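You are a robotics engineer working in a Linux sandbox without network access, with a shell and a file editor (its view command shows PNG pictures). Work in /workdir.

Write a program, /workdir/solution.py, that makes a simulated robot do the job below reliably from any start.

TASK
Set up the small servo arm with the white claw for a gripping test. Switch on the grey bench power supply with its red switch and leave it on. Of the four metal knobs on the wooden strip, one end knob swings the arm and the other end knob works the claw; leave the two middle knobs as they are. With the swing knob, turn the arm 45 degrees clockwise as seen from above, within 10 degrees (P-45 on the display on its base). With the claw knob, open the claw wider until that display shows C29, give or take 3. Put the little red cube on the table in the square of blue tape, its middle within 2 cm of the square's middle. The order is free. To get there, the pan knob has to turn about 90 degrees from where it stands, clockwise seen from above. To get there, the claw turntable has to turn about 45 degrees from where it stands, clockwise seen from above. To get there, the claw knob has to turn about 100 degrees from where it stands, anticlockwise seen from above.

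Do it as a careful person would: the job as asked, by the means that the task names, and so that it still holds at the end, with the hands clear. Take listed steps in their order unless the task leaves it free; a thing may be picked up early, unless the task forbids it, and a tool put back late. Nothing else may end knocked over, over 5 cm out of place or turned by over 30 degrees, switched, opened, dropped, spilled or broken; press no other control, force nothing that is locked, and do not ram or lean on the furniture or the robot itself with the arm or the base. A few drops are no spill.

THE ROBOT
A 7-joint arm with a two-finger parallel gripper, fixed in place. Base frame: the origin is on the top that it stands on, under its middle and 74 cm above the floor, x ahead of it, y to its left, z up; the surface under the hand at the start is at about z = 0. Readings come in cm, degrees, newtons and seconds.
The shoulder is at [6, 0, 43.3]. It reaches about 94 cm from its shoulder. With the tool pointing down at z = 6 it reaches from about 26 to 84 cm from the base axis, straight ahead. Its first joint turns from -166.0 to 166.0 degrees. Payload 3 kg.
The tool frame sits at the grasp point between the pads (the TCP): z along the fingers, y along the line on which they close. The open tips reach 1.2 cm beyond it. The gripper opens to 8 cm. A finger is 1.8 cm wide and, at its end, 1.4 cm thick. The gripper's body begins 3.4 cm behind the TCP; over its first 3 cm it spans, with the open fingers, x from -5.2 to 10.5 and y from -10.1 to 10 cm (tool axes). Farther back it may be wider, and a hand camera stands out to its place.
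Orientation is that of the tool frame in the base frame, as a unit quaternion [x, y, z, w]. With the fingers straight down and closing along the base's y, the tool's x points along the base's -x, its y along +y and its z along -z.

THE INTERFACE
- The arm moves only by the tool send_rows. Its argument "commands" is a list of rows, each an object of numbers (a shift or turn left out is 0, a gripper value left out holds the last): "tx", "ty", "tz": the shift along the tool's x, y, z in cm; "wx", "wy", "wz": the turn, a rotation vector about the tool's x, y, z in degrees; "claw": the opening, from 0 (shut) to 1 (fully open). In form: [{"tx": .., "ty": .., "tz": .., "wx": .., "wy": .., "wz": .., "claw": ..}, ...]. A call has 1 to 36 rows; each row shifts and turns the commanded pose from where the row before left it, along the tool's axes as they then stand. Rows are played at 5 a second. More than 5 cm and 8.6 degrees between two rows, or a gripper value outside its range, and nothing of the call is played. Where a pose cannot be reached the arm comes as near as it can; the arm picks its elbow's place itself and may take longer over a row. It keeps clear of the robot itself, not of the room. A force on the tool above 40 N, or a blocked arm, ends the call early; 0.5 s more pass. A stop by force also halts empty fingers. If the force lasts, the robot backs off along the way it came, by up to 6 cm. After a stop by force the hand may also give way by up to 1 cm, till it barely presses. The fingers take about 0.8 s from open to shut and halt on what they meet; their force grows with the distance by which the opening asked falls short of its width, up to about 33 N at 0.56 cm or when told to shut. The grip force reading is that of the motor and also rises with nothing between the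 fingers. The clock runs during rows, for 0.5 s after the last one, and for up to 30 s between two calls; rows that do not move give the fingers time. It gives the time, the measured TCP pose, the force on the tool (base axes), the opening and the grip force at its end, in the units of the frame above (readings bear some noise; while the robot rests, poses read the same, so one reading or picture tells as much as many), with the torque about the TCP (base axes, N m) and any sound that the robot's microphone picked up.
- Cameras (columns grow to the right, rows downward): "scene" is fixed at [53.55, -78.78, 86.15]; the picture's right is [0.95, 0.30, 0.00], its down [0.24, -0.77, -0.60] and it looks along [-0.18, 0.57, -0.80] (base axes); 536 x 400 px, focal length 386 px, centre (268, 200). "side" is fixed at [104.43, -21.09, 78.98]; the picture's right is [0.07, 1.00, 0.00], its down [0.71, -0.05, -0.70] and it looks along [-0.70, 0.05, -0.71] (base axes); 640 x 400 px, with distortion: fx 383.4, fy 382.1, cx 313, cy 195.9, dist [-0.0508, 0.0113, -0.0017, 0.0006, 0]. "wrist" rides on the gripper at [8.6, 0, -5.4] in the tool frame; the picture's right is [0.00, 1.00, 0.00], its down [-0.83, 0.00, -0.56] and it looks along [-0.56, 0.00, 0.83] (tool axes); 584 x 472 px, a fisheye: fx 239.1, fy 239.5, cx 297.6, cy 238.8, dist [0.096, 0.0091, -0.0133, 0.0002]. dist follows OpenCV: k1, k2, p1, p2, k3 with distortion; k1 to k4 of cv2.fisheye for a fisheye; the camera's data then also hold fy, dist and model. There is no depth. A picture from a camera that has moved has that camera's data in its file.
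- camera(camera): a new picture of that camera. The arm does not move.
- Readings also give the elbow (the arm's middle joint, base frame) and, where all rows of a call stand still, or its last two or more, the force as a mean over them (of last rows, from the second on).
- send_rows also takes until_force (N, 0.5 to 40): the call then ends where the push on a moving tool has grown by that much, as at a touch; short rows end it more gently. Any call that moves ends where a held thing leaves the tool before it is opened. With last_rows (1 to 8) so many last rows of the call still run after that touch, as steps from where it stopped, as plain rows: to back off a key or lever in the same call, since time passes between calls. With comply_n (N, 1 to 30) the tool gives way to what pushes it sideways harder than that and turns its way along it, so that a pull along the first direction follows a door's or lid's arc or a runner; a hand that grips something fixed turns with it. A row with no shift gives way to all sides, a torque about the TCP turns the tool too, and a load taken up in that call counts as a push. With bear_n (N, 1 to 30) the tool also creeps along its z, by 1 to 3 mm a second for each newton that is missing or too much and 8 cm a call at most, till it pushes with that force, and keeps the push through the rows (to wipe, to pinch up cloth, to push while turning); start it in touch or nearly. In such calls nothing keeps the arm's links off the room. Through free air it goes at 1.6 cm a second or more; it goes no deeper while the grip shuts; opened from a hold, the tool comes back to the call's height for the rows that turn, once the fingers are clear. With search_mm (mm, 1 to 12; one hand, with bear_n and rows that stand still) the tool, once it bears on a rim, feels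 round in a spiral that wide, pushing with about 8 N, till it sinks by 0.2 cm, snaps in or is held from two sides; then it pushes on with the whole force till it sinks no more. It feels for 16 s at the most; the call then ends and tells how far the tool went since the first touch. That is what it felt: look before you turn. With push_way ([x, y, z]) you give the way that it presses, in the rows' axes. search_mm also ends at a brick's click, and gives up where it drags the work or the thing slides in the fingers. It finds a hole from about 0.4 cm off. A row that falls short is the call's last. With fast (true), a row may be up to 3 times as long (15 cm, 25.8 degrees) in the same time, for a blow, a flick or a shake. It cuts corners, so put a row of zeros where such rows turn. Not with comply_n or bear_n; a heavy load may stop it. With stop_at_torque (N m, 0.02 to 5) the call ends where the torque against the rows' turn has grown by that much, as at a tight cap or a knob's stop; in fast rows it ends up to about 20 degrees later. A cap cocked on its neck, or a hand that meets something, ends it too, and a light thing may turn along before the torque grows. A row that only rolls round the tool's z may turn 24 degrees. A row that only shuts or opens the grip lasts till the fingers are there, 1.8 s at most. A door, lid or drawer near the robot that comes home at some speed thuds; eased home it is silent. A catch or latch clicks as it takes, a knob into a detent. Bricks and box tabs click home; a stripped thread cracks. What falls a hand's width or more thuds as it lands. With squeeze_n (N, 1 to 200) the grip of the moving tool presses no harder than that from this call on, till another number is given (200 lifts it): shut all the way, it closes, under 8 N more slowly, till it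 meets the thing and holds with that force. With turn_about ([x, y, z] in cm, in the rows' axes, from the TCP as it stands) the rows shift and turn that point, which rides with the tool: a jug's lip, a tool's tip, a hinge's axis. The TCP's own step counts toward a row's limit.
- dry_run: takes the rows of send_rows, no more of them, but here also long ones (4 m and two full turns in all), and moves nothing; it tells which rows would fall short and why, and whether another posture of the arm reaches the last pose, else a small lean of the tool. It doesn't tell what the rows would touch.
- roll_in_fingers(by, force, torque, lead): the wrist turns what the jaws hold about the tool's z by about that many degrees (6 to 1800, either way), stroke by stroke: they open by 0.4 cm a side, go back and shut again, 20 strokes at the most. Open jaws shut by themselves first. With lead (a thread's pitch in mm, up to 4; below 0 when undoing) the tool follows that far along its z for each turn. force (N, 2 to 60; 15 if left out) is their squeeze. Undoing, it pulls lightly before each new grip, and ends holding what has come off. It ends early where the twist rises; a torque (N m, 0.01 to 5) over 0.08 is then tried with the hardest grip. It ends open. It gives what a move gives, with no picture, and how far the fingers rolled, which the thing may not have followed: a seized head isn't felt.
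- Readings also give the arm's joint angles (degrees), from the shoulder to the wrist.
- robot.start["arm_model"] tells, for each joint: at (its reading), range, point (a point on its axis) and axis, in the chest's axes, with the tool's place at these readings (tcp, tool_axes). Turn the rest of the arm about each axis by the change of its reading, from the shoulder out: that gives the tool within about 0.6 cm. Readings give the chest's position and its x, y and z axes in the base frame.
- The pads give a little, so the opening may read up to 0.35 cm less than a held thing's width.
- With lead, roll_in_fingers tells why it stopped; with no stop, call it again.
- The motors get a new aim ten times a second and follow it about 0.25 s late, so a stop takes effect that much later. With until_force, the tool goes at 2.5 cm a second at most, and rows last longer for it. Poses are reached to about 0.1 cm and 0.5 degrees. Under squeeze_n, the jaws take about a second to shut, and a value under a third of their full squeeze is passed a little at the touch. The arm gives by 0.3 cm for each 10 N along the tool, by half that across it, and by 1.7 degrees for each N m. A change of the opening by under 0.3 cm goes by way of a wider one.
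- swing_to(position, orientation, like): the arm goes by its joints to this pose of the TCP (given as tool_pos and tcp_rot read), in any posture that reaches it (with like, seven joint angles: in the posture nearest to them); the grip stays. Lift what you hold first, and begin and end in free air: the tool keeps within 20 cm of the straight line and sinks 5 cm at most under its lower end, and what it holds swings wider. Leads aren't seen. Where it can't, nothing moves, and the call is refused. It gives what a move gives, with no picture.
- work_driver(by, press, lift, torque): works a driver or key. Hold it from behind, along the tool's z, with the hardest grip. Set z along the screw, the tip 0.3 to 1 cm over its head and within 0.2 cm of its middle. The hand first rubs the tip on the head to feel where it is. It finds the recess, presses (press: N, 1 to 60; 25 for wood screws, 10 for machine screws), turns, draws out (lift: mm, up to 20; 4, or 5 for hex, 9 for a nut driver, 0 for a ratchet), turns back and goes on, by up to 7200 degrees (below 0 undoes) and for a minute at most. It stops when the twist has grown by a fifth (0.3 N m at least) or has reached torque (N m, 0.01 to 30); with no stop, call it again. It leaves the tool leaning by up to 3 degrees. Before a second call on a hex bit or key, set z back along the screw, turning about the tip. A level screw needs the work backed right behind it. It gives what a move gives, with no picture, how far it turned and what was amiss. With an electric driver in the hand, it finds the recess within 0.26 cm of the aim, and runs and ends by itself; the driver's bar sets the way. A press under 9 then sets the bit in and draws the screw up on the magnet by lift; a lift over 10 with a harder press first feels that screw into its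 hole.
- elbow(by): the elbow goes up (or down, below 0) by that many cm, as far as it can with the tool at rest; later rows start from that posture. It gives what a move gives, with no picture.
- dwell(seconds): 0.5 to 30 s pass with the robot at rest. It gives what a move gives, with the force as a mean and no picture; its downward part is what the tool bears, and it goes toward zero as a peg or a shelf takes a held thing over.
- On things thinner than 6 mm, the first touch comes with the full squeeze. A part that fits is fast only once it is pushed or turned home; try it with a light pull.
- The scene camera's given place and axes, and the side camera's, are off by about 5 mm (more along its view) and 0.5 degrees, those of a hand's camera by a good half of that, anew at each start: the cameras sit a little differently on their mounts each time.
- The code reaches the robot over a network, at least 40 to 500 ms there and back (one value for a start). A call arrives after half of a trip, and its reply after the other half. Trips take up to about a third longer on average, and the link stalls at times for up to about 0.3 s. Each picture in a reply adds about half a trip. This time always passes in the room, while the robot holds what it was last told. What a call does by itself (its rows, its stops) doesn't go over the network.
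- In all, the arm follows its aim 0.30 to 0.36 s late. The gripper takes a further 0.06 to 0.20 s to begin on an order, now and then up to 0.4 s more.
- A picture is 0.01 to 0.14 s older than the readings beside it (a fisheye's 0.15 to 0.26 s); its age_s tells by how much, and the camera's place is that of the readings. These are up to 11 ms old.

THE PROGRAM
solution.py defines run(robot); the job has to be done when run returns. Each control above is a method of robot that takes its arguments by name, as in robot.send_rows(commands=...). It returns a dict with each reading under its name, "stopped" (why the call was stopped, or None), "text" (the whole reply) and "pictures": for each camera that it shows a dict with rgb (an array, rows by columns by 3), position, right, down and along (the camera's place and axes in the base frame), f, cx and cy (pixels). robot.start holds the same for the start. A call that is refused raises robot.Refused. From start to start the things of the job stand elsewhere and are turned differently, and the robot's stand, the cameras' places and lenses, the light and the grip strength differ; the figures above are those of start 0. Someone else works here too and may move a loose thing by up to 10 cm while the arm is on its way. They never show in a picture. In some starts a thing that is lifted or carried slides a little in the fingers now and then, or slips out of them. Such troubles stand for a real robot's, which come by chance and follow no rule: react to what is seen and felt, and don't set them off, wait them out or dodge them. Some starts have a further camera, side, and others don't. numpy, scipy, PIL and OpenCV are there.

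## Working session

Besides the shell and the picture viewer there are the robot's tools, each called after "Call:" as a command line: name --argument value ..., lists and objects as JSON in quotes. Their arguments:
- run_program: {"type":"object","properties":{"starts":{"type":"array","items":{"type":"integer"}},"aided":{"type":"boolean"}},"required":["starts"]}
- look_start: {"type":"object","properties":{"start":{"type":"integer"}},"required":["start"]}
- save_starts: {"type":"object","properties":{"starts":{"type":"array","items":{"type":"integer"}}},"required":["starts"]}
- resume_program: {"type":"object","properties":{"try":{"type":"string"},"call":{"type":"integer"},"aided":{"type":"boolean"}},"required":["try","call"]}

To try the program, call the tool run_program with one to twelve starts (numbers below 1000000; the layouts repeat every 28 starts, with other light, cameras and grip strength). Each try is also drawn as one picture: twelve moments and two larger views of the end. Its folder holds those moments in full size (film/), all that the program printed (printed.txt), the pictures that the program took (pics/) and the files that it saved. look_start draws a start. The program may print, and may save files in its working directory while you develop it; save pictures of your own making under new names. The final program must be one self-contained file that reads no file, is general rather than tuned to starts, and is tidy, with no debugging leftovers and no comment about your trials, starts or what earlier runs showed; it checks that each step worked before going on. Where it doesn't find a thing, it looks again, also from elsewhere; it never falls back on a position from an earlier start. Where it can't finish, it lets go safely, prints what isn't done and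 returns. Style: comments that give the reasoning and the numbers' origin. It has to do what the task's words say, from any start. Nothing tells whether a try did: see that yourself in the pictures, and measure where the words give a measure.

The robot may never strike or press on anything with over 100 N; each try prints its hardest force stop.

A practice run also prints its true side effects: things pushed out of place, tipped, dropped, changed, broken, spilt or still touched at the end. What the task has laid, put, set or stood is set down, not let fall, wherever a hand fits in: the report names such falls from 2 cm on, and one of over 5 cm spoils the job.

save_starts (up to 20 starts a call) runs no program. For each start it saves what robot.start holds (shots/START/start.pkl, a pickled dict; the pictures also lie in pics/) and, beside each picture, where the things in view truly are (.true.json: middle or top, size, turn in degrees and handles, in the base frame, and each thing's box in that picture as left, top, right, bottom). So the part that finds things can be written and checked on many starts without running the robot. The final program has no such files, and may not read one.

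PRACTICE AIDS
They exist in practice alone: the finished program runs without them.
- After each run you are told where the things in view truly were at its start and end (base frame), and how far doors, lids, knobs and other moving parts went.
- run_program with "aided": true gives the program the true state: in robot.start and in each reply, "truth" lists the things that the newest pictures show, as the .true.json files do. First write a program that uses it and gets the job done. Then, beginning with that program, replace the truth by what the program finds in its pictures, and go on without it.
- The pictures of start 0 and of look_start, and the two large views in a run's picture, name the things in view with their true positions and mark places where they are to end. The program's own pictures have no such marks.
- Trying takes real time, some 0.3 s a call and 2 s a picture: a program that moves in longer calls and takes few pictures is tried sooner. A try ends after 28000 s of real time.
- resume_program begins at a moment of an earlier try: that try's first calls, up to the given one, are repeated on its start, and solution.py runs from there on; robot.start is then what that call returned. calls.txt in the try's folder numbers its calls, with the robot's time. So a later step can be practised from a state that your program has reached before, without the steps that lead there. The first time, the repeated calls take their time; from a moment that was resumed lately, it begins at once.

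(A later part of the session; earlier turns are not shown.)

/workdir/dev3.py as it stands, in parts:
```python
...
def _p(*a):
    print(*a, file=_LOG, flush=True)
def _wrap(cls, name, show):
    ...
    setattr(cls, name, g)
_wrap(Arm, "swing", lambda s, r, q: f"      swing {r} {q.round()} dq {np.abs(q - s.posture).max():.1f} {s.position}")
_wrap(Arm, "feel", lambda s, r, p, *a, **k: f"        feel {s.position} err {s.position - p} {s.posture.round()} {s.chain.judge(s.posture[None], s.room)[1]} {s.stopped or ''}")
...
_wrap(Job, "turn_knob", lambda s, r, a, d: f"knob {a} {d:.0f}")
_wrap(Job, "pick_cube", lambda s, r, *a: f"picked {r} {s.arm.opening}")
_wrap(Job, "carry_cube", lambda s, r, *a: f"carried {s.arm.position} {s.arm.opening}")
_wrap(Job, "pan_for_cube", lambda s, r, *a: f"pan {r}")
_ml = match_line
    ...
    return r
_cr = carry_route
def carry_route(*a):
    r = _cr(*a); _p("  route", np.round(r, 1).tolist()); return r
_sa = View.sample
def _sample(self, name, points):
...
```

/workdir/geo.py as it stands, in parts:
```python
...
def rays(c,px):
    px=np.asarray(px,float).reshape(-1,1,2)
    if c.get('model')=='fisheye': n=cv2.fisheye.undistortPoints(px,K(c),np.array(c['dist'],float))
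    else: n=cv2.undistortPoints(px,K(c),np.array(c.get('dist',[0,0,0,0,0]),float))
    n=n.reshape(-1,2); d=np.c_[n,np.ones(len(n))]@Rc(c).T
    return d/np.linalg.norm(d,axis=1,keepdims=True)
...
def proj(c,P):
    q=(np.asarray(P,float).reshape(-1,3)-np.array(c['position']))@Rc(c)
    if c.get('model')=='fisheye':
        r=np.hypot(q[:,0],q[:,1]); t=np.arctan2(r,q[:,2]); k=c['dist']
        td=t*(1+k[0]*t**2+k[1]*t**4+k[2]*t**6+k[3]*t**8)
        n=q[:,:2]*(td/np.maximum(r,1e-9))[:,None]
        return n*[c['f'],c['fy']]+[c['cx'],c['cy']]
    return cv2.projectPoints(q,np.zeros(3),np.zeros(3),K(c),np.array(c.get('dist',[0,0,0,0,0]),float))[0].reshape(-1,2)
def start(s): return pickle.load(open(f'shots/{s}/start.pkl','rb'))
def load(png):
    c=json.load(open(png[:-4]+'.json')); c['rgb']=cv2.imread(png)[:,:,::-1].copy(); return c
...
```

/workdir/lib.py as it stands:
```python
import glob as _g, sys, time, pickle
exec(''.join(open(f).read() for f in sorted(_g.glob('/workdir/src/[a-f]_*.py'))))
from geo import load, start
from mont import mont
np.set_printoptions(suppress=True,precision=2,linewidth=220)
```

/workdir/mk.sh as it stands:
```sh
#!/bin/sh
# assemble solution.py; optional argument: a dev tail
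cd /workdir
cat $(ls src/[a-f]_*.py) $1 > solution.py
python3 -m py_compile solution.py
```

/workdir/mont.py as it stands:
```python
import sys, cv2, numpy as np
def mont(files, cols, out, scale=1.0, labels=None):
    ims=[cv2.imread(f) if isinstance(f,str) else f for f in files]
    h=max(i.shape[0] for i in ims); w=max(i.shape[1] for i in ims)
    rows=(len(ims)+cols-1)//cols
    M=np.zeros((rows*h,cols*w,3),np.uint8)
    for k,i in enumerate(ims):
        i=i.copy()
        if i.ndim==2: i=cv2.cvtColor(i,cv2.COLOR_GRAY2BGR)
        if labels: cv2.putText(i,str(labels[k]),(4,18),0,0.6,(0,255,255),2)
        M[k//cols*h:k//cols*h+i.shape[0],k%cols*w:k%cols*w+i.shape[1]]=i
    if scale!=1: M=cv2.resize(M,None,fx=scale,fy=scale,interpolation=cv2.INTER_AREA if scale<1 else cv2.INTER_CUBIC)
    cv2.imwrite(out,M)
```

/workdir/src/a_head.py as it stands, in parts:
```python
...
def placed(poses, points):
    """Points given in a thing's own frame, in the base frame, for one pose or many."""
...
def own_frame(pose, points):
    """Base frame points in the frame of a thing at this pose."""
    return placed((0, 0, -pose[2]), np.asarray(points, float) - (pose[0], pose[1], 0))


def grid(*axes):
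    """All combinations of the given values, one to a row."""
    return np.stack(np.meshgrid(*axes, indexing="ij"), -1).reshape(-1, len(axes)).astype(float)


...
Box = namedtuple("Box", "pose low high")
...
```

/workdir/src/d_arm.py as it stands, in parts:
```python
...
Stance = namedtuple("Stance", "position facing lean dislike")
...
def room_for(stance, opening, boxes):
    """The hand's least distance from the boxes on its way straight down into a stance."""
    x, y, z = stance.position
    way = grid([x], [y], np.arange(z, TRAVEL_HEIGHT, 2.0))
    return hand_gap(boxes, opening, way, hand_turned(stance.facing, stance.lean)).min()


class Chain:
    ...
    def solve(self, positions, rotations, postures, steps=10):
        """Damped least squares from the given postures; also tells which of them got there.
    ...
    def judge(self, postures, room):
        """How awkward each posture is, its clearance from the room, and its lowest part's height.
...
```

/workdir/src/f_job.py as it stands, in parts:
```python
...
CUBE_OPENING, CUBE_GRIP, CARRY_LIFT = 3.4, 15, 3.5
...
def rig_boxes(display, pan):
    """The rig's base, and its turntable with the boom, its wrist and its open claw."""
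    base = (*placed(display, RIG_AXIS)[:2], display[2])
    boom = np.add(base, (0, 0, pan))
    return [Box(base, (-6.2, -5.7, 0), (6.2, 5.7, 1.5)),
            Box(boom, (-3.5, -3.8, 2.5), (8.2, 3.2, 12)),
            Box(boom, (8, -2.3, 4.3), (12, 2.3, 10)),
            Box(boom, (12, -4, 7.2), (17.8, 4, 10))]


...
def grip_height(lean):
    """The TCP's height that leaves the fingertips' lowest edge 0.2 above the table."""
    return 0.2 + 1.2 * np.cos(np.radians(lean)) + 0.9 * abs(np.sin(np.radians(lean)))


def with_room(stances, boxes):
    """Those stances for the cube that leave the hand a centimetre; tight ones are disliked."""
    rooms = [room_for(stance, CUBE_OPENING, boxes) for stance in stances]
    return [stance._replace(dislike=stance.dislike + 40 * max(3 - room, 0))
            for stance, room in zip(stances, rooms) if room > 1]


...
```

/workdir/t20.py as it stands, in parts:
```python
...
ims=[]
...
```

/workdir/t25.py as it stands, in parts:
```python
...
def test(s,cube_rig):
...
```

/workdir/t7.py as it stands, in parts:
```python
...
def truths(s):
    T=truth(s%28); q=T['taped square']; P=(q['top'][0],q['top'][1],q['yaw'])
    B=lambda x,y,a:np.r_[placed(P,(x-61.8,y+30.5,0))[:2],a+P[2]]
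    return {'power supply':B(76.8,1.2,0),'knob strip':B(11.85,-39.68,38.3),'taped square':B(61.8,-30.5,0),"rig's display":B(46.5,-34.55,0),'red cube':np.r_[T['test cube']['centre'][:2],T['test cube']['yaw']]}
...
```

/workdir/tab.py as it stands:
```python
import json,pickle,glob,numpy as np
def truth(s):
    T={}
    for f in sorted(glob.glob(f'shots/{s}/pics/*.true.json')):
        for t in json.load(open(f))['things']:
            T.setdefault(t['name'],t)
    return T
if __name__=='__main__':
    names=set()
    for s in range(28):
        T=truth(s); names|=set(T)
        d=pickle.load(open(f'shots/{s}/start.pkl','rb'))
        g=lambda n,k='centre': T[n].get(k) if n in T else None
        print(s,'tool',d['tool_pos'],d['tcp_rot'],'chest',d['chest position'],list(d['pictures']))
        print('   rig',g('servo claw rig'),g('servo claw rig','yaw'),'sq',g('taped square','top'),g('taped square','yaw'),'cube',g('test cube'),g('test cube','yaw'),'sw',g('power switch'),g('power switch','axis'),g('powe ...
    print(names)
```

```bash
cd /workdir && python3 t25.py
```

```text
0 (19.8, -17.1) pan -45 skew 12 face 337>60 lean 0>0 room 11.6 hand 1.7 carry z 4.9-4.9 calls 26 6s
1 (11.4, 3.4) pan -45 skew -12 face 57>60 lean 0>0 room 9.8 hand 1.6 carry z 4.9-4.9 calls 16 2s
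2 (26.9, -13.7) pan -45 skew 0 face 188>60 lean 0>0 room 9.2 hand 1.7 carry z 4.7-4.9 calls 22 3s
3 (13.8, 20.3) pan -45 skew 0 face 201>30 lean -10>-10 room 8.4 hand 1.7 carry z 5.0-5.0 calls 27 4s
4 (3.1, 9.1) FAIL pan the hand has no room to move the cube
5 (18.5, 1.5) pan -45 skew 12 face 55>60 lean 0>0 room 8.7 hand 1.8 carry z 4.9-4.9 calls 16 2s
6 (11.3, -11) pan 50 skew 0 face 276>315 lean 0>0 room 14.5 hand 2.5 carry z 4.9-4.9 calls 16 4s
7 (19.3, 2.4) pan -45 skew -12 face 107>60 lean 0>0 room 9.7 hand 1.6 carry z 4.9-4.9 calls 17 2s
8 (17.9, 14) pan -45 skew 0 face 92>60 lean 0>0 room 6.4 hand 1.8 carry z 4.8-4.9 calls 17 2s
9 (9.9, 22.5) pan -45 skew 0 face 201>30 lean -10>-10 room 6.3 hand 1.6 carry z 5.0-5.0 calls 27 3s
10 (27.7, -0.4) pan -45 skew 0 face 122>60 lean -10>-10 room 8.5 hand 2.3 carry z 5.0-5.0 calls 16 2s
11 (13.7, -5.5) pan 50 skew 0 face 298>315 lean 0>0 room 11.5 hand 2.5 carry z 4.9-4.9 calls 16 3s
12 (25.7, -3) pan -45 skew 0 face 130>60 lean 0>0 room 8.6 hand 1.8 carry z 4.8-4.9 calls 17 2s
13 (9.7, 19.1) pan -45 skew 0 face 266>30 lean -10>-10 room 8.6 hand 1.7 carry z 4.9-5.0 calls 24 3s
14 (22.7, 15.2) pan -45 skew -12 face 195>30 lean -10>-10 room 10.1 hand 1.7 carry z 4.9-5.0 calls 23 3s
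15 (20.2, -8.8) pan 50 skew 0 face 312>315 lean 0>0 room 11.3 hand 2.5 carry z 4.9-4.9 calls 16 4s
16 (11.6, 1.7) pan -45 skew 0 face 54>60 lean -10>-10 room 5.4 hand 1.3 carry z 4.9-5.0 calls 18 2s
17 (27.7, -6.1) pan -45 skew 0 face 142>60 lean 0>0 room 8.6 hand 1.8 carry z 4.8-4.9 calls 19 2s
18 (22.5, -11.9) pan -45 skew 0 face 324>60 lean 0>0 room 8.3 hand 1.7 carry z 4.8-4.9 calls 24 6s
19 (24.1, 6.7) pan -45 skew 0 face 148>60 lean -10>-10 room 10.0 hand 2.4 carry z 4.9-5.0 calls 17 2s
20 (10.7, 8.4) pan -45 skew 0 face 79>60 lean 0>0 room 8.8 hand 1.8 carry z 4.9-4.9 calls 16 2s
21 (23.8, -2.6) pan -45 skew -12 face 100>60 lean -10>-10 room 10.1 hand 1.0 carry z 5.0-5.0 calls 16 2s
22 (15.4, 15.1) pan -45 skew 0 face 318>30 lean 0>0 room 9.8 hand 1.0 carry z 4.9-4.9 calls 20 3s
23 (34.4, -6) pan -45 skew 0 face 129>60 lean -10>-10 room 8.9 hand 2.4 carry z 5.0-5.0 calls 19 3s
24 (22.1, -11) pan -45 skew -12 face 346>60 lean -10>-10 room 11.6 hand 2.1 carry z 4.9-5.0 calls 24 3s
25 (26.8, 11.2) pan -45 skew 0 face 126>60 lean 0>0 room 9.9 hand 1.8 carry z 4.8-4.9 calls 18 3s
26 (30.1, 0.9) pan -45 skew 0 face 83>60 lean 0>0 room 6.2 hand 1.8 carry z 4.8-4.9 calls 16 3s
27 (26.2, -6.9) pan -45 skew 0 face 79>60 lean -10>-10 room 9.4 hand 1.8 carry z 4.9-5.0 calls 16 2s
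```

```bash
cd /workdir && cat > t26.py <<'E'
from lib import *
from t7 import truths
T=truths(4); cube=T['red cube']; print(cube)
disp=np.array([46.5,-34.8,0])
for pan in (0,-30,-45,-65,-75,35,50,65):
    B=rig_boxes(disp,pan); out=[]
    for side,skew,lean in itertools.product(range(0,360,90),(0,-12,12,-24,24),(0,-10,15,30,45)):
        st=Stance(np.r_[cube[:2],grip_height(lean)],cube[2]+side+skew,lean,0)
        out.append((round(room_for(st,CUBE_OPENING,B),1),round(st.facing%360),skew,lean))
    print(pan,sorted(out)[::-1][:6])
from geo import ortho, proj
d=start(4); ims=[]
for k in ('scene','side','wrist'):
    c=d['pictures'][k]; u=proj(c,[(49,-28,4)])[0].astype(int); h=70
    im=np.pad(c['rgb'][:,:,::-1],((h,h),(h,h),(0,0)))[u[1]:u[1]+2*h,u[0]:u[0]+2*h]
    ims.append(cv2.resize(im,(500,500),interpolation=cv2.INTER_CUBIC))
cv2.imwrite('v/a.png',np.hstack(ims))
E
python3 t26.py
```

```text
[  49.6  -21.4 -114. ]
0 [(np.float64(1.4), 90, 24, -10), (np.float64(0.7), 270, 24, 45), (np.float64(0.7), 90, 24, 0), (np.float64(0.5), 78, 12, -10), (np.float64(0.4), 258, 12, 45), (np.float64(0.4), 246, 0, 45)]
-30 [(np.float64(1.1), 66, 0, -10), (np.float64(1.0), 78, 12, -10), (np.float64(0.9), 66, 0, 0), (np.float64(0.8), 270, 24, 45), (np.float64(0.8), 246, 0, 45), (np.float64(0.8), 90, 24, -10)]
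-45 [(np.float64(0.8), 78, 12, -10), (np.float64(0.8), 66, 0, -10), (np.float64(0.7), 54, -12, -10), (np.float64(0.4), 270, 24, 45), (np.float64(0.4), 246, 0, 45), (np.float64(0.4), 234, -12, 45)]
-65 [(np.float64(0.7), 78, 12, -10), (np.float64(0.5), 66, 0, -10), (np.float64(0.2), 312, -24, 45), (np.float64(0.2), 90, 24, -10), (np.float64(0.2), 78, 12, 0), (np.float64(0.2), 54, -12, -10)]
-75 [(np.float64(0.5), 90, 24, -10), (np.float64(0.5), 78, 12, -10), (np.float64(0.5), 66, 0, -10), (np.float64(0.5), 54, -12, -10), (np.float64(0.2), 258, 12, 45), (np.float64(0.1), 246, 0, 45)]
35 [(np.float64(-1.2), 324, -12, 45), (np.float64(-1.3), 312, -24, 45), (np.float64(-1.3), 270, 24, 45), (np.float64(-1.3), 258, 12, 45), (np.float64(-1.4), 246, 0, 45), (np.float64(-1.6), 222, -24, 45)]
50 [(np.float64(-1.4), 324, -12, 45), (np.float64(-1.7), 312, -24, 45), (np.float64(-1.8), 324, -12, 30), (np.float64(-1.8), 270, 24, 45), (np.float64(-1.9), 258, 12, 45), (np.float64(-1.9), 246, 0, 45)]
65 [(np.float64(-2.0), 324, -12, 45), (np.float64(-2.0), 312, -24, 30), (np.float64(-2.0), 270, 24, 45), (np.float64(-2.0), 246, 0, 45), (np.float64(-2.1), 312, -24, 45), (np.float64(-2.1), 258, 12, 45)]
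```

View /workdir/v/a.png

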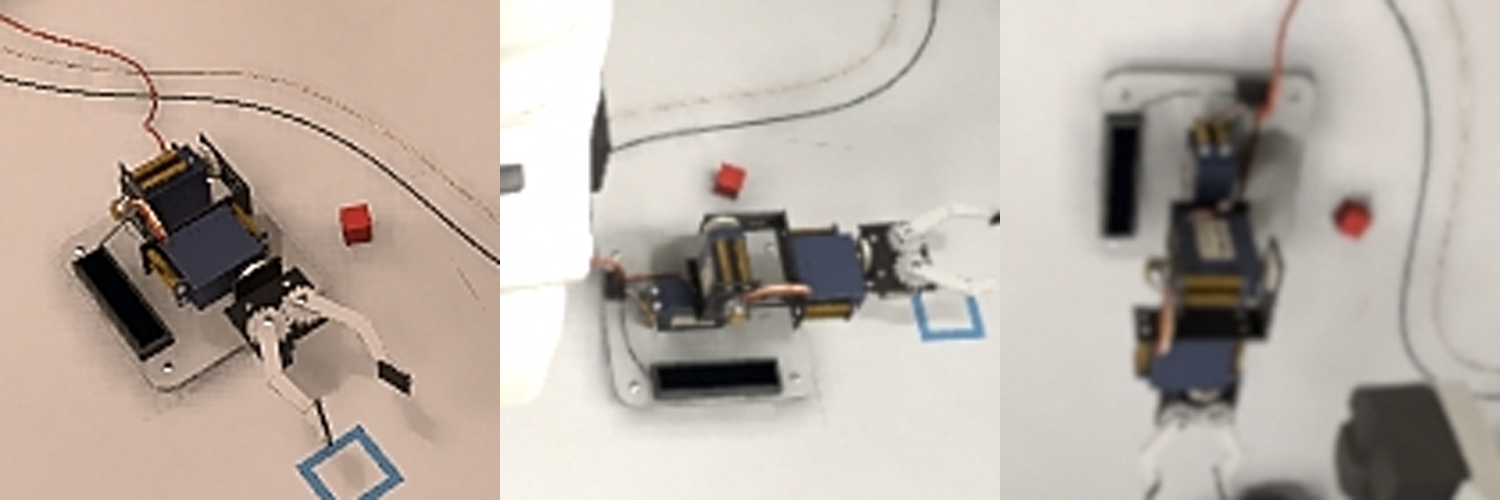

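```bash
cd /workdir && python3 - <<'E'
import json,glob
seen=set()
for f in sorted(glob.glob('shots/0/pics/*.true.json'))+sorted(glob.glob('shots/4/pics/*.true.json')):
    J=json.load(open(f)); J=J if isinstance(J,list) else J.get('things',J)
    for t in J:
        if 'claw' in t['name'] and t['name'] not in seen:
            seen.add(t['name']); print({k:v for k,v in t.items() if k!='box'})
E
cat > t27.py <<'E'
from lib import *
from geo import proj
disp=np.array([46.5,-34.8,0])
def show(png,pan,h=None):
    c=load(png); u=proj(c,[placed((46.5,-30.5,pan),(4,0,7))])[0].astype(int)
    h=h or int(11*c['f']/np.linalg.norm(np.array(c['position'])-(50,-30,7)))
    im=np.pad(c['rgb'][:,:,::-1],((h,h),(h,h),(0,0)))[u[1]:u[1]+2*h,u[0]:u[0]+2*h]; k=500/(2*h)
    im=cv2.resize(im,(500,500),interpolation=cv2.INTER_CUBIC)
    for b in rig_boxes(disp,pan)[1:]:
        C=grid(*zip(b.low,b.high))
        for i,j in itertools.combinations(range(8),2):
            if (C[i]!=C[j]).sum()==1:
                P=(proj(c,placed(b.pose,np.linspace(C[i],C[j],8)))-u+h+.5)*k
                cv2.polylines(im,[P.astype(int)],False,(0,200,0),1)
    return im
R='runs/009_start31/pics/'
import glob
ims=[show('shots/4/pics/000_side.png',0),show('shots/4/pics/000_scene.png',0),show('shots/1/pics/000_scene.png',0),show(R+'209_side.png',-44.4),show(R+'208_scene.png',-44.4),show(sorted(glob.glob(R+'*wrist.png'))[-1],-44.4)]
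cv2.imwrite('v/a.png',np.vstack([np.hstack(ims[:3]),np.hstack(ims[3:])]))
E
python3 t27.py
```

```text
{'name': 'claw turntable', 'centre': [46.5, -30.9, 7.5], 'moves': 'turns', 'axis': [0.0, 0.0, 1.0], 'pivot': [46.5, -30.5, 5.0], 'now': -0.0, 'shut_open': [-75.0, 75.0]}
{'name': 'claw thumb', 'centre': [60.4, -28.5, 8.8], 'moves': 'turns', 'axis': [0.0, 0.0, 1.0], 'pivot': [57.1, -29.5, 8.6], 'now': 17.5, 'shut_open': [0.0, 35.0]}
{'name': 'claw boom', 'centre': [51.2, -31.4, 8.6], 'moves': 'turns', 'axis': [0.0, -1.0, 0.0], 'pivot': [46.5, -30.5, 8.6], 'now': -0.0, 'shut_open': [-25.0, 50.0]}
{'name': 'claw wrist', 'centre': [56.5, -31.1, 7.5], 'moves': 'turns', 'axis': [1.0, 0.0, 0.0], 'pivot': [46.5, -30.5, 8.6], 'now': 0.0, 'shut_open': [-75.0, 75.0]}
{'name': 'claw finger', 'centre': [60.4, -32.5, 8.8], 'moves': 'turns', 'axis': [0.0, 0.0, -1.0], 'pivot': [57.1, -31.5, 8.6], 'now': 17.5, 'shut_open': [0.0, 35.0]}
{'name': 'servo claw rig', 'centre': [46.5, -30.5, 2.5], 'size': [12.0, 11.0, 4.9], 'yaw': 0.0, 'tilt': 0, 'foot_top_z': [0.0, 4.9]}
{'name': 'claw knob', 'centre': [15.6, -36.7, 2.9], 'handles': [[15.6, -36.7, 3.2]], 'moves': 'turns', 'axis': [0.0, 0.0, 1.0], 'pivot': [15.6, -36.7, 2.0], 'now': 0.0, 'shut_open': [-150.0, 150.0]}
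{'name': 'claw wire', 'centre': [5.6, -33.4, 5.8], 'corners': [[2.1, -30.3, 6.1], [3.4, -35.1, 7.0], [11.2, -32.1, 4.0], [11.2, -32.1, 4.0]], 'top_z': 7.0}
```

View /workdir/v/a.png

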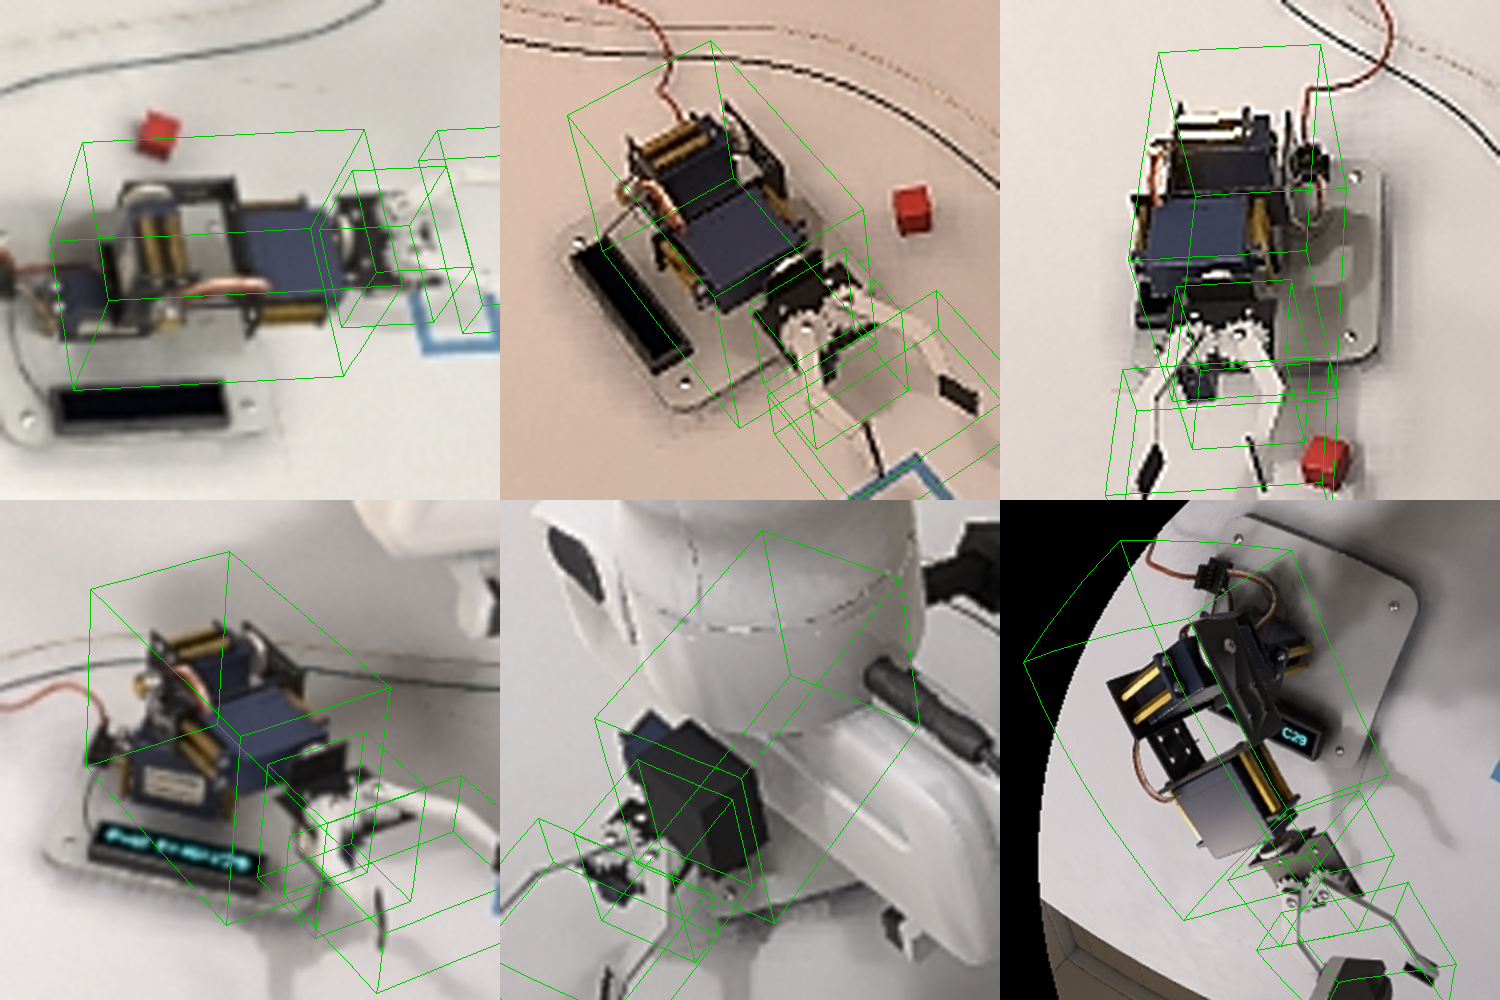

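```bash
cd /workdir && cat > t28.py <<'E'
from lib import *
from geo import proj, rays, onz
def px(png,pan,xy):
    c=load(png); u=proj(c,[placed((46.5,-30.5,pan),(4,0,7))])[0].astype(int)
    h=int(11*c['f']/np.linalg.norm(np.array(c['position'])-(50,-30,7))); k=500/(2*h)
    return c,np.array(xy)/k-.5-h+u
def tri(*obs):
    A=np.zeros((3,3));b=np.zeros(3);L=[]
    for png,pan,xy in obs:
        c,p=px(png,pan,xy); d=rays(c,p)[0]; o=np.array(c['position'])
        o=own_frame((46.5,-30.5,pan),o); d=placed((0,0,-pan),d)
        M=np.eye(3)-np.outer(d,d); A+=M; b+=M@o; L.append((M,o))
    x=np.linalg.solve(A,b); return x,[round(np.linalg.norm(M@(x-o)),2) for M,o in L]
import glob
R='runs/009_start31/pics/'; W=sorted(glob.glob(R+'*wrist.png'))[-1]
a,b,c1,d='shots/4/pics/000_side.png','shots/4/pics/000_scene.png','shots/1/pics/000_scene.png',R+'209_side.png'
print('plate top rear',tri((a,0,(122,182)),(b,0,(225,100)),(c1,0,(290,112)),(d,-44.4,(252,118)),(W,-44.4,(225,112))))
print('plate top front',tri((a,0,(237,178)),(b,0,(283,160)),(c1,0,(290,195)),(d,-44.4,(302,165)),(W,-44.4,(280,200))))
print('-y top rear',tri((b,0,(128,138)),(c1,0,(180,105)),(d,-44.4,(152,132)),(W,-44.4,(107,180))))
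print('roll servo +y front top',tri((a,0,(338,205)),(b,0,(305,232)),(d,-44.4,(328,215)),(W,-44.4,(297,302))))
print('roll servo -y front top',tri((b,0,(205,280)),(c1,0,(138,262)),(d,-44.4,(238,262)),(W,-44.4,(198,345))))
E
python3 t28.py
```

```text
plate top rear (array([-1.38,  2.66,  9.64]), [np.float64(0.26), np.float64(0.55), np.float64(1.0), np.float64(0.48), np.float64(1.15)])
plate top front (array([2.8 , 2.81, 9.44]), [np.float64(0.58), np.float64(0.51), np.float64(0.93), np.float64(0.39), np.float64(1.18)])
-y top rear (array([-1.36, -2.24, 10.67]), [np.float64(0.48), np.float64(0.65), np.float64(0.23), np.float64(0.6)])
roll servo +y front top (array([6.46, 1.7 , 9.43]), [np.float64(1.05), np.float64(0.44), np.float64(0.5), np.float64(0.89)])
roll servo -y front top (array([ 6.39, -3.29,  9.77]), [np.float64(0.57), np.float64(0.74), np.float64(0.66), np.float64(0.33)])
```

```bash
cd /workdir && python3 - <<'E'
def sub(path, old, new):
    s=open(path).read()
    assert s.count(old)==1,(path,old,s.count(old))
    open(path,'w').write(s.replace(old,new))
f='src/f_job.py'
sub(f,'''    """The rig's base, and its turntable with the boom, its wrist and its open claw."""''','''    """The rig's plate and pan servo, and its turntable with the boom, the wrist and the open claw."""''')
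sub(f,'''    return [Box(base, (-6.2, -5.7, 0), (6.2, 5.7, 1.5)),
            Box(boom, (-3.5, -3.8, 2.5), (8.2, 3.2, 12)),
''','''    return [Box(base, (-6.2, -5.7, 0), (6.2, 5.7, 1.5)),
            Box(base, (-6, -1.7, 0), (1.7, 2.8, 5)),
            Box(boom, (-1.7, -3.8, 4.5), (8.2, 3, 11)),
''')
E
python3 t26.py | cut -c1-200 | head -6
cat > t29.py <<'E'
from t25 import *
rng=np.random.default_rng(int(sys.argv[1]))
C=[(19.8,-17.1),(11.4,3.4),(26.9,-13.7),(13.8,20.3),(3.1,9.1),(18.5,1.5),(11.3,-11),(19.3,2.4),(17.9,14),(9.9,22.5),(27.7,-.4),(13.7,-5.5),(25.7,-3),(9.7,19.1),(22.7,15.2),(20.2,-8.8),(11.6,1.7),(27.7,-6.1),(22.5,-11.9),(24.1,6.7),(10.7,8.4),(23.8,-2.6),(15.4,15.1),(34.4,-6),(22.1,-11),(26.8,11.2),(30.1,.9),(26.2,-6.9)]
print(4,test(4,(*C[4],66)))
for s,c in enumerate(C):
    while True:
        a=rng.uniform(0,7); p=np.array(c)+rng.uniform(4,10)*np.array([np.cos(a),np.sin(a)])
        if not (abs(p[0])<8.5 and abs(p[1])<8) and not (p[0]>24 and p[1]>19) and np.hypot(p[0]-34.5,p[1]-8.5)>8: break
    print(s,p.round(1),test(s,(*p,rng.uniform(0,90))),flush=True)
E
(python3 t29.py 1 > o1.txt &) ; python3 t29.py 2 > o2.txt; sleep 20; cat o1.txt o2.txt
```

```text
[  49.6  -21.4 -114. ]
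0 [(np.float64(1.6), 90, 24, -10), (np.float64(1.1), 270, 24, 45), (np.float64(0.9), 258, 12, 45), (np.float64(0.9), 90, 24, 0), (np.float64(0.8), 246, 0, 45), (np.float64(0.5), 78, 12, -10)]
-30 [(np.float64(1.7), 78, 12, -10), (np.float64(1.2), 270, 24, 45), (np.float64(1.2), 258, 12, 45), (np.float64(1.1), 90, 24, -10), (np.float64(1.1), 66, 0, 0), (np.float64(1.1), 66, 0, -10)]
-45 [(np.float64(1.7), 78, 12, -10), (np.float64(1.4), 90, 24, -10), (np.float64(1.2), 258, 12, 45), (np.float64(1.1), 78, 12, 0), (np.float64(1.1), 66, 0, -10), (np.float64(1.0), 66, 0, 0)]
-65 [(np.float64(1.8), 90, 24, -10), (np.float64(1.7), 78, 12, -10), (np.float64(1.4), 270, 24, 45), (np.float64(1.3), 258, 12, 45), (np.float64(1.2), 78, 12, 0), (np.float64(1.1), 90, 24, 0)]
-75 [(np.float64(1.9), 90, 24, -10), (np.float64(1.7), 270, 24, 45), (np.float64(1.7), 78, 12, -10), (np.float64(1.3), 258, 12, 45), (np.float64(1.3), 78, 12, 0), (np.float64(1.1), 90, 24, 0)]
4 pan -45 skew 0 face 66>60 lean 0>0 room 8.5 hand 1.0 carry z 4.8-4.9 calls 17 2s
0 [ 11.  -21.2] pan 50 skew 0 face 283>315 lean 0>0 room 12.2 hand 2.5 carry z 4.9-4.9 calls 18 17s
1 [16.9  5.5] pan -45 skew 0 face 128>60 lean 0>0 room 10.2 hand 1.5 carry z 4.9-4.9 calls 17 2s
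2 [ 32.6 -16.7] pan -45 skew 0 face 319>60 lean 30>0 room 6.6 hand 1.8 carry z 4.4-5.2 calls 25 3s
3 [22.2 21.9] FAIL pan the hand has no room to move the cube
4 [-2.8 15.6] pan -45 skew 0 face 117>60 lean 0>0 room 8.4 hand 1.4 carry z 4.8-4.9 calls 20 5s
5 [13.7  1.3] pan -45 skew 12 face 48>60 lean 0>0 room 9.1 hand 1.6 carry z 4.9-4.9 calls 16 5s
6 [12.1 -5.5] pan 50 skew 0 face 338>315 lean -10>-10 room 14.9 hand 3.1 carry z 5.0-5.0 calls 16 4s
7 [16.7  8.8] pan -45 skew 0 face 88>60 lean 0>0 room 10.0 hand 1.8 carry z 4.8-4.9 calls 16 3s
8 [25.4 17.6] FAIL pan the hand has no room to move the cube
9 [ 8.1 27.1] pan -45 skew 0 face 267>30 lean -10>-10 room 4.6 hand 1.7 carry z 5.0-5.0 calls 25 4s
10 [23.5 -2.5] pan -45 skew 0 face 56>60 lean 0>0 room 9.1 hand 1.8 carry z 4.9-4.9 calls 16 2s
11 [ 18.8 -11.3] pan 50 skew 0 face 263>315 lean 0>0 room 12.0 hand 2.5 carry z 4.9-4.9 calls 16 4s
12 [32.6 -1. ] pan -45 skew 0 face 131>60 lean -10>-10 room 9.3 hand 2.4 carry z 5.0-5.0 calls 20 3s
13 [16.8 22.4] pan -45 skew 0 face 167>30 lean -10>-10 room 4.0 hand 1.7 carry z 5.0-5.0 calls 27 3s
14 [19.7 10.5] pan -45 skew 0 face 256>60 lean -10>-10 room 8.2 hand 2.4 carry z 4.9-5.0 calls 22 3s
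15 [ 13.8 -11.7] pan 50 skew 0 face 248>315 lean 0>0 room 11.9 hand 2.5 carry z 4.9-4.9 calls 17 4s
16 [16.1  9.4] pan -45 skew 0 face 151>60 lean 0>0 room 10.2 hand 1.8 carry z 4.9-4.9 calls 18 3s
17 [31.4 -9.7] pan -45 skew 0 face 162>60 lean -10>-10 room 9.4 hand 2.4 carry z 4.9-5.0 calls 21 3s
18 [23.5 -7.5] pan -45 skew -12 face 65>60 lean -10>-10 room 8.8 hand 1.4 carry z 5.0-5.0 calls 16 2s
19 [18.5  5.8] pan -45 skew 0 face 91>60 lean 0>0 room 10.2 hand 1.8 carry z 4.9-4.9 calls 16 3s
20 [9.1 0.2] FAIL pan the hand has no room to move the cube
21 [21.7  2.3] pan -45 skew 0 face 58>60 lean 0>0 room 7.8 hand 1.8 carry z 4.9-4.9 calls 16 3s
22 [23.2  9.2] pan -45 skew 0 face 104>60 lean 0>0 room 10.1 hand 1.8 carry z 4.9-4.9 calls 16 3s
23 [25.3 -8.2] pan -45 skew 12 face 50>60 lean 0>0 room 7.9 hand 1.5 carry z 4.8-4.9 calls 16 2s
24 [ 19.8 -14.5] pan -45 skew 0 face 331>60 lean -10>-10 room 9.9 hand 1.7 carry z 4.9-5.0 calls 25 3s
25 [29.3 16.9] FAIL pan the hand has no room to move the cube
4 pan -45 skew 0 face 66>60 lean 0>0 room 8.5 hand 1.0 carry z 4.8-4.9 calls 17 3s
0 [ 18.3 -11.5] pan 50 skew 0 face 253>315 lean 0>0 room 12.2 hand 2.5 carry z 4.9-4.9 calls 16 5s
1 [17.5  8. ] pan -45 skew 0 face 156>60 lean 0>0 room 9.9 hand 1.8 carry z 4.9-4.9 calls 18 3s
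2 [28.  -9.5] pan -45 skew 0 face 205>60 lean 0>0 room 9.6 hand 1.6 carry z 4.8-4.9 calls 23 3s
3 [13. 13.] pan -45 skew 0 face 194>30 lean 0>0 room 10.1 hand 1.0 carry z 4.7-4.9 calls 22 3s
4 [-4.9 10. ] pan -45 skew 0 face 128>60 lean 0>0 room 8.3 hand 1.3 carry z 4.8-4.9 calls 19 2s
5 [15.8 -7.9] pan 50 skew 0 face 331>315 lean 0>0 room 12.2 hand 2.5 carry z 4.9-4.9 calls 16 4s
6 [ 6.6 -9. ] pan 50 skew 0 face 301>315 lean -10>-10 room 14.9 hand 2.0 carry z 5.0-5.0 calls 17 4s
7 [10.8 -1.5] pan 65 skew 0 face 340>345 lean -10>-10 room 12.2 hand 1.9 carry z 5.0-5.0 calls 16 8s
8 [12.1 21.6] pan -45 skew 0 face 222>30 lean -10>-10 room 8.5 hand 1.7 carry z 5.0-5.0 calls 26 4s
9 [10.6 17.9] pan -45 skew 0 face 189>30 lean -10>-10 room 9.8 hand 1.7 carry z 4.8-5.0 calls 25 4s
10 [28.1 -9.5] pan -45 skew 0 face 148>60 lean -10>-10 room 9.2 hand 2.4 carry z 5.0-5.0 calls 21 4s
11 [  8.8 -13.3] pan 50 skew 0 face 309>315 lean 0>0 room 11.4 hand 2.5 carry z 4.9-4.9 calls 16 4s
12 [33.4 -3.3] pan -45 skew 0 face 345>60 lean 15>0 room 9.6 hand 1.8 carry z 4.9-5.1 calls 25 3s
13 [ 2.  16.3] pan -45 skew 0 face 121>60 lean 0>0 room 8.6 hand 1.8 carry z 4.9-4.9 calls 19 3s
14 [18.1 12.6] pan -45 skew 0 face 279>60 lean -10>-10 room 7.3 hand 2.4 carry z 4.8-5.0 calls 22 3s
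15 [28.1 -6.6] pan -45 skew 0 face 131>60 lean 0>0 room 8.6 hand 1.8 carry z 4.8-4.9 calls 17 3s
16 [20.6  1.7] pan -45 skew 0 face 125>60 lean 0>0 room 9.0 hand 1.2 carry z 4.8-4.9 calls 16 2s
17 [34.2 -2.3] pan -45 skew 0 face 159>60 lean -10>-10 room 7.9 hand 2.4 carry z 5.0-5.0 calls 20 3s
18 [ 17.5 -10.4] pan 50 skew 0 face 285>315 lean 0>0 room 11.8 hand 2.5 carry z 4.9-4.9 calls 16 4s
19 [26.4 14. ] pan -45 skew 12 face 112>60 lean 0>0 room 6.6 hand 1.3 carry z 4.9-4.9 calls 18 3s
20 [19.6  9.7] pan -45 skew 0 face 99>60 lean 0>0 room 10.1 hand 1.8 carry z 4.9-4.9 calls 18 3s
21 [16.9 -2.7] pan -45 skew 0 face 56>60 lean -10>-10 room 4.0 hand 1.1 carry z 5.0-5.0 calls 16 2s
22 [ 6.5 11.5] pan -45 skew 0 face 68>60 lean 0>0 room 5.6 hand 1.8 carry z 4.8-4.9 calls 18 3s
23 [ 29.5 -11.9] pan -45 skew 0 face 136>60 lean -10>-10 room 8.4 hand 2.3 carry z 4.9-5.0 calls 19 3s
24 [26.9 -8.6] pan -45 skew 0 face 62>60 lean -10>-10 room 8.1 hand 2.4 carry z 5.0-5.0 calls 17 3s
25 [23.7  8.3] pan -45 skew 0 face 117>60 lean 0>0 room 9.9 hand 1.8 carry z 4.9-4.9 calls 16 3s
26 [39.   1.5] pan -45 skew 0 face 190>60 lean -10>-10 room 7.4 hand 2.4 carry z 4.9-5.0 calls 20 3s
27 [35.3 -3. ] pan 50 skew 0 face 310>315 lean 30>0 room 9.5 hand 2.5 carry z 4.8-5.2 calls 18 5s
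```

```bash
cd /workdir && python3 - <<'E'
def sub(path, old, new):
    s=open(path).read()
    assert s.count(old)==1,(path,old,s.count(old))
    open(path,'w').write(s.replace(old,new))
f='src/f_job.py'
sub(f,'''    """Those stances for the cube that leave the hand a centimetre; tight ones are disliked."""''','''    """Those stances for the cube that leave the hand some room; tight ones are disliked."""''')
sub(f,'''    return [stance._replace(dislike=stance.dislike + 40 * max(3 - room, 0))
            for stance, room in zip(stances, rooms) if room > 1]''','''    return [stance._replace(dislike=stance.dislike + 25 * max(3 - room, 0) ** 2)
            for stance, room in zip(stances, rooms) if room > 0.6]''')
d='dev3.py'
sub(d,'''_wrap(Job, "pan_for_cube", lambda s, r, *a: f"pan {r}")''','''_wrap(Job, "plan_cube", lambda s, r, c, *a: f"plan {c} pan {r.pan} grip {r.grip.facing:.0f} {r.grip.lean} {r.grip.dislike:.0f} landing {r.landing.facing:.0f} {r.landing.lean} hops {len(r.postures)}")''')
sub(d,'''_cr = carry_route
def carry_route(*a):
    r = _cr(*a); _p("  route", np.round(r, 1).tolist()); return r
''','')
sub(d,'''f"picked {r} {s.arm.opening}"''','''f"picked {s.arm.opening}"''')
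sub(d,'''.max():.1f} {s.position}")''','''.max():.1f} {s.position} {s.chain.judge(s.posture[None], s.room)[1]}")''')
E
./mk.sh dev3.py
```

```text
(no output)
```

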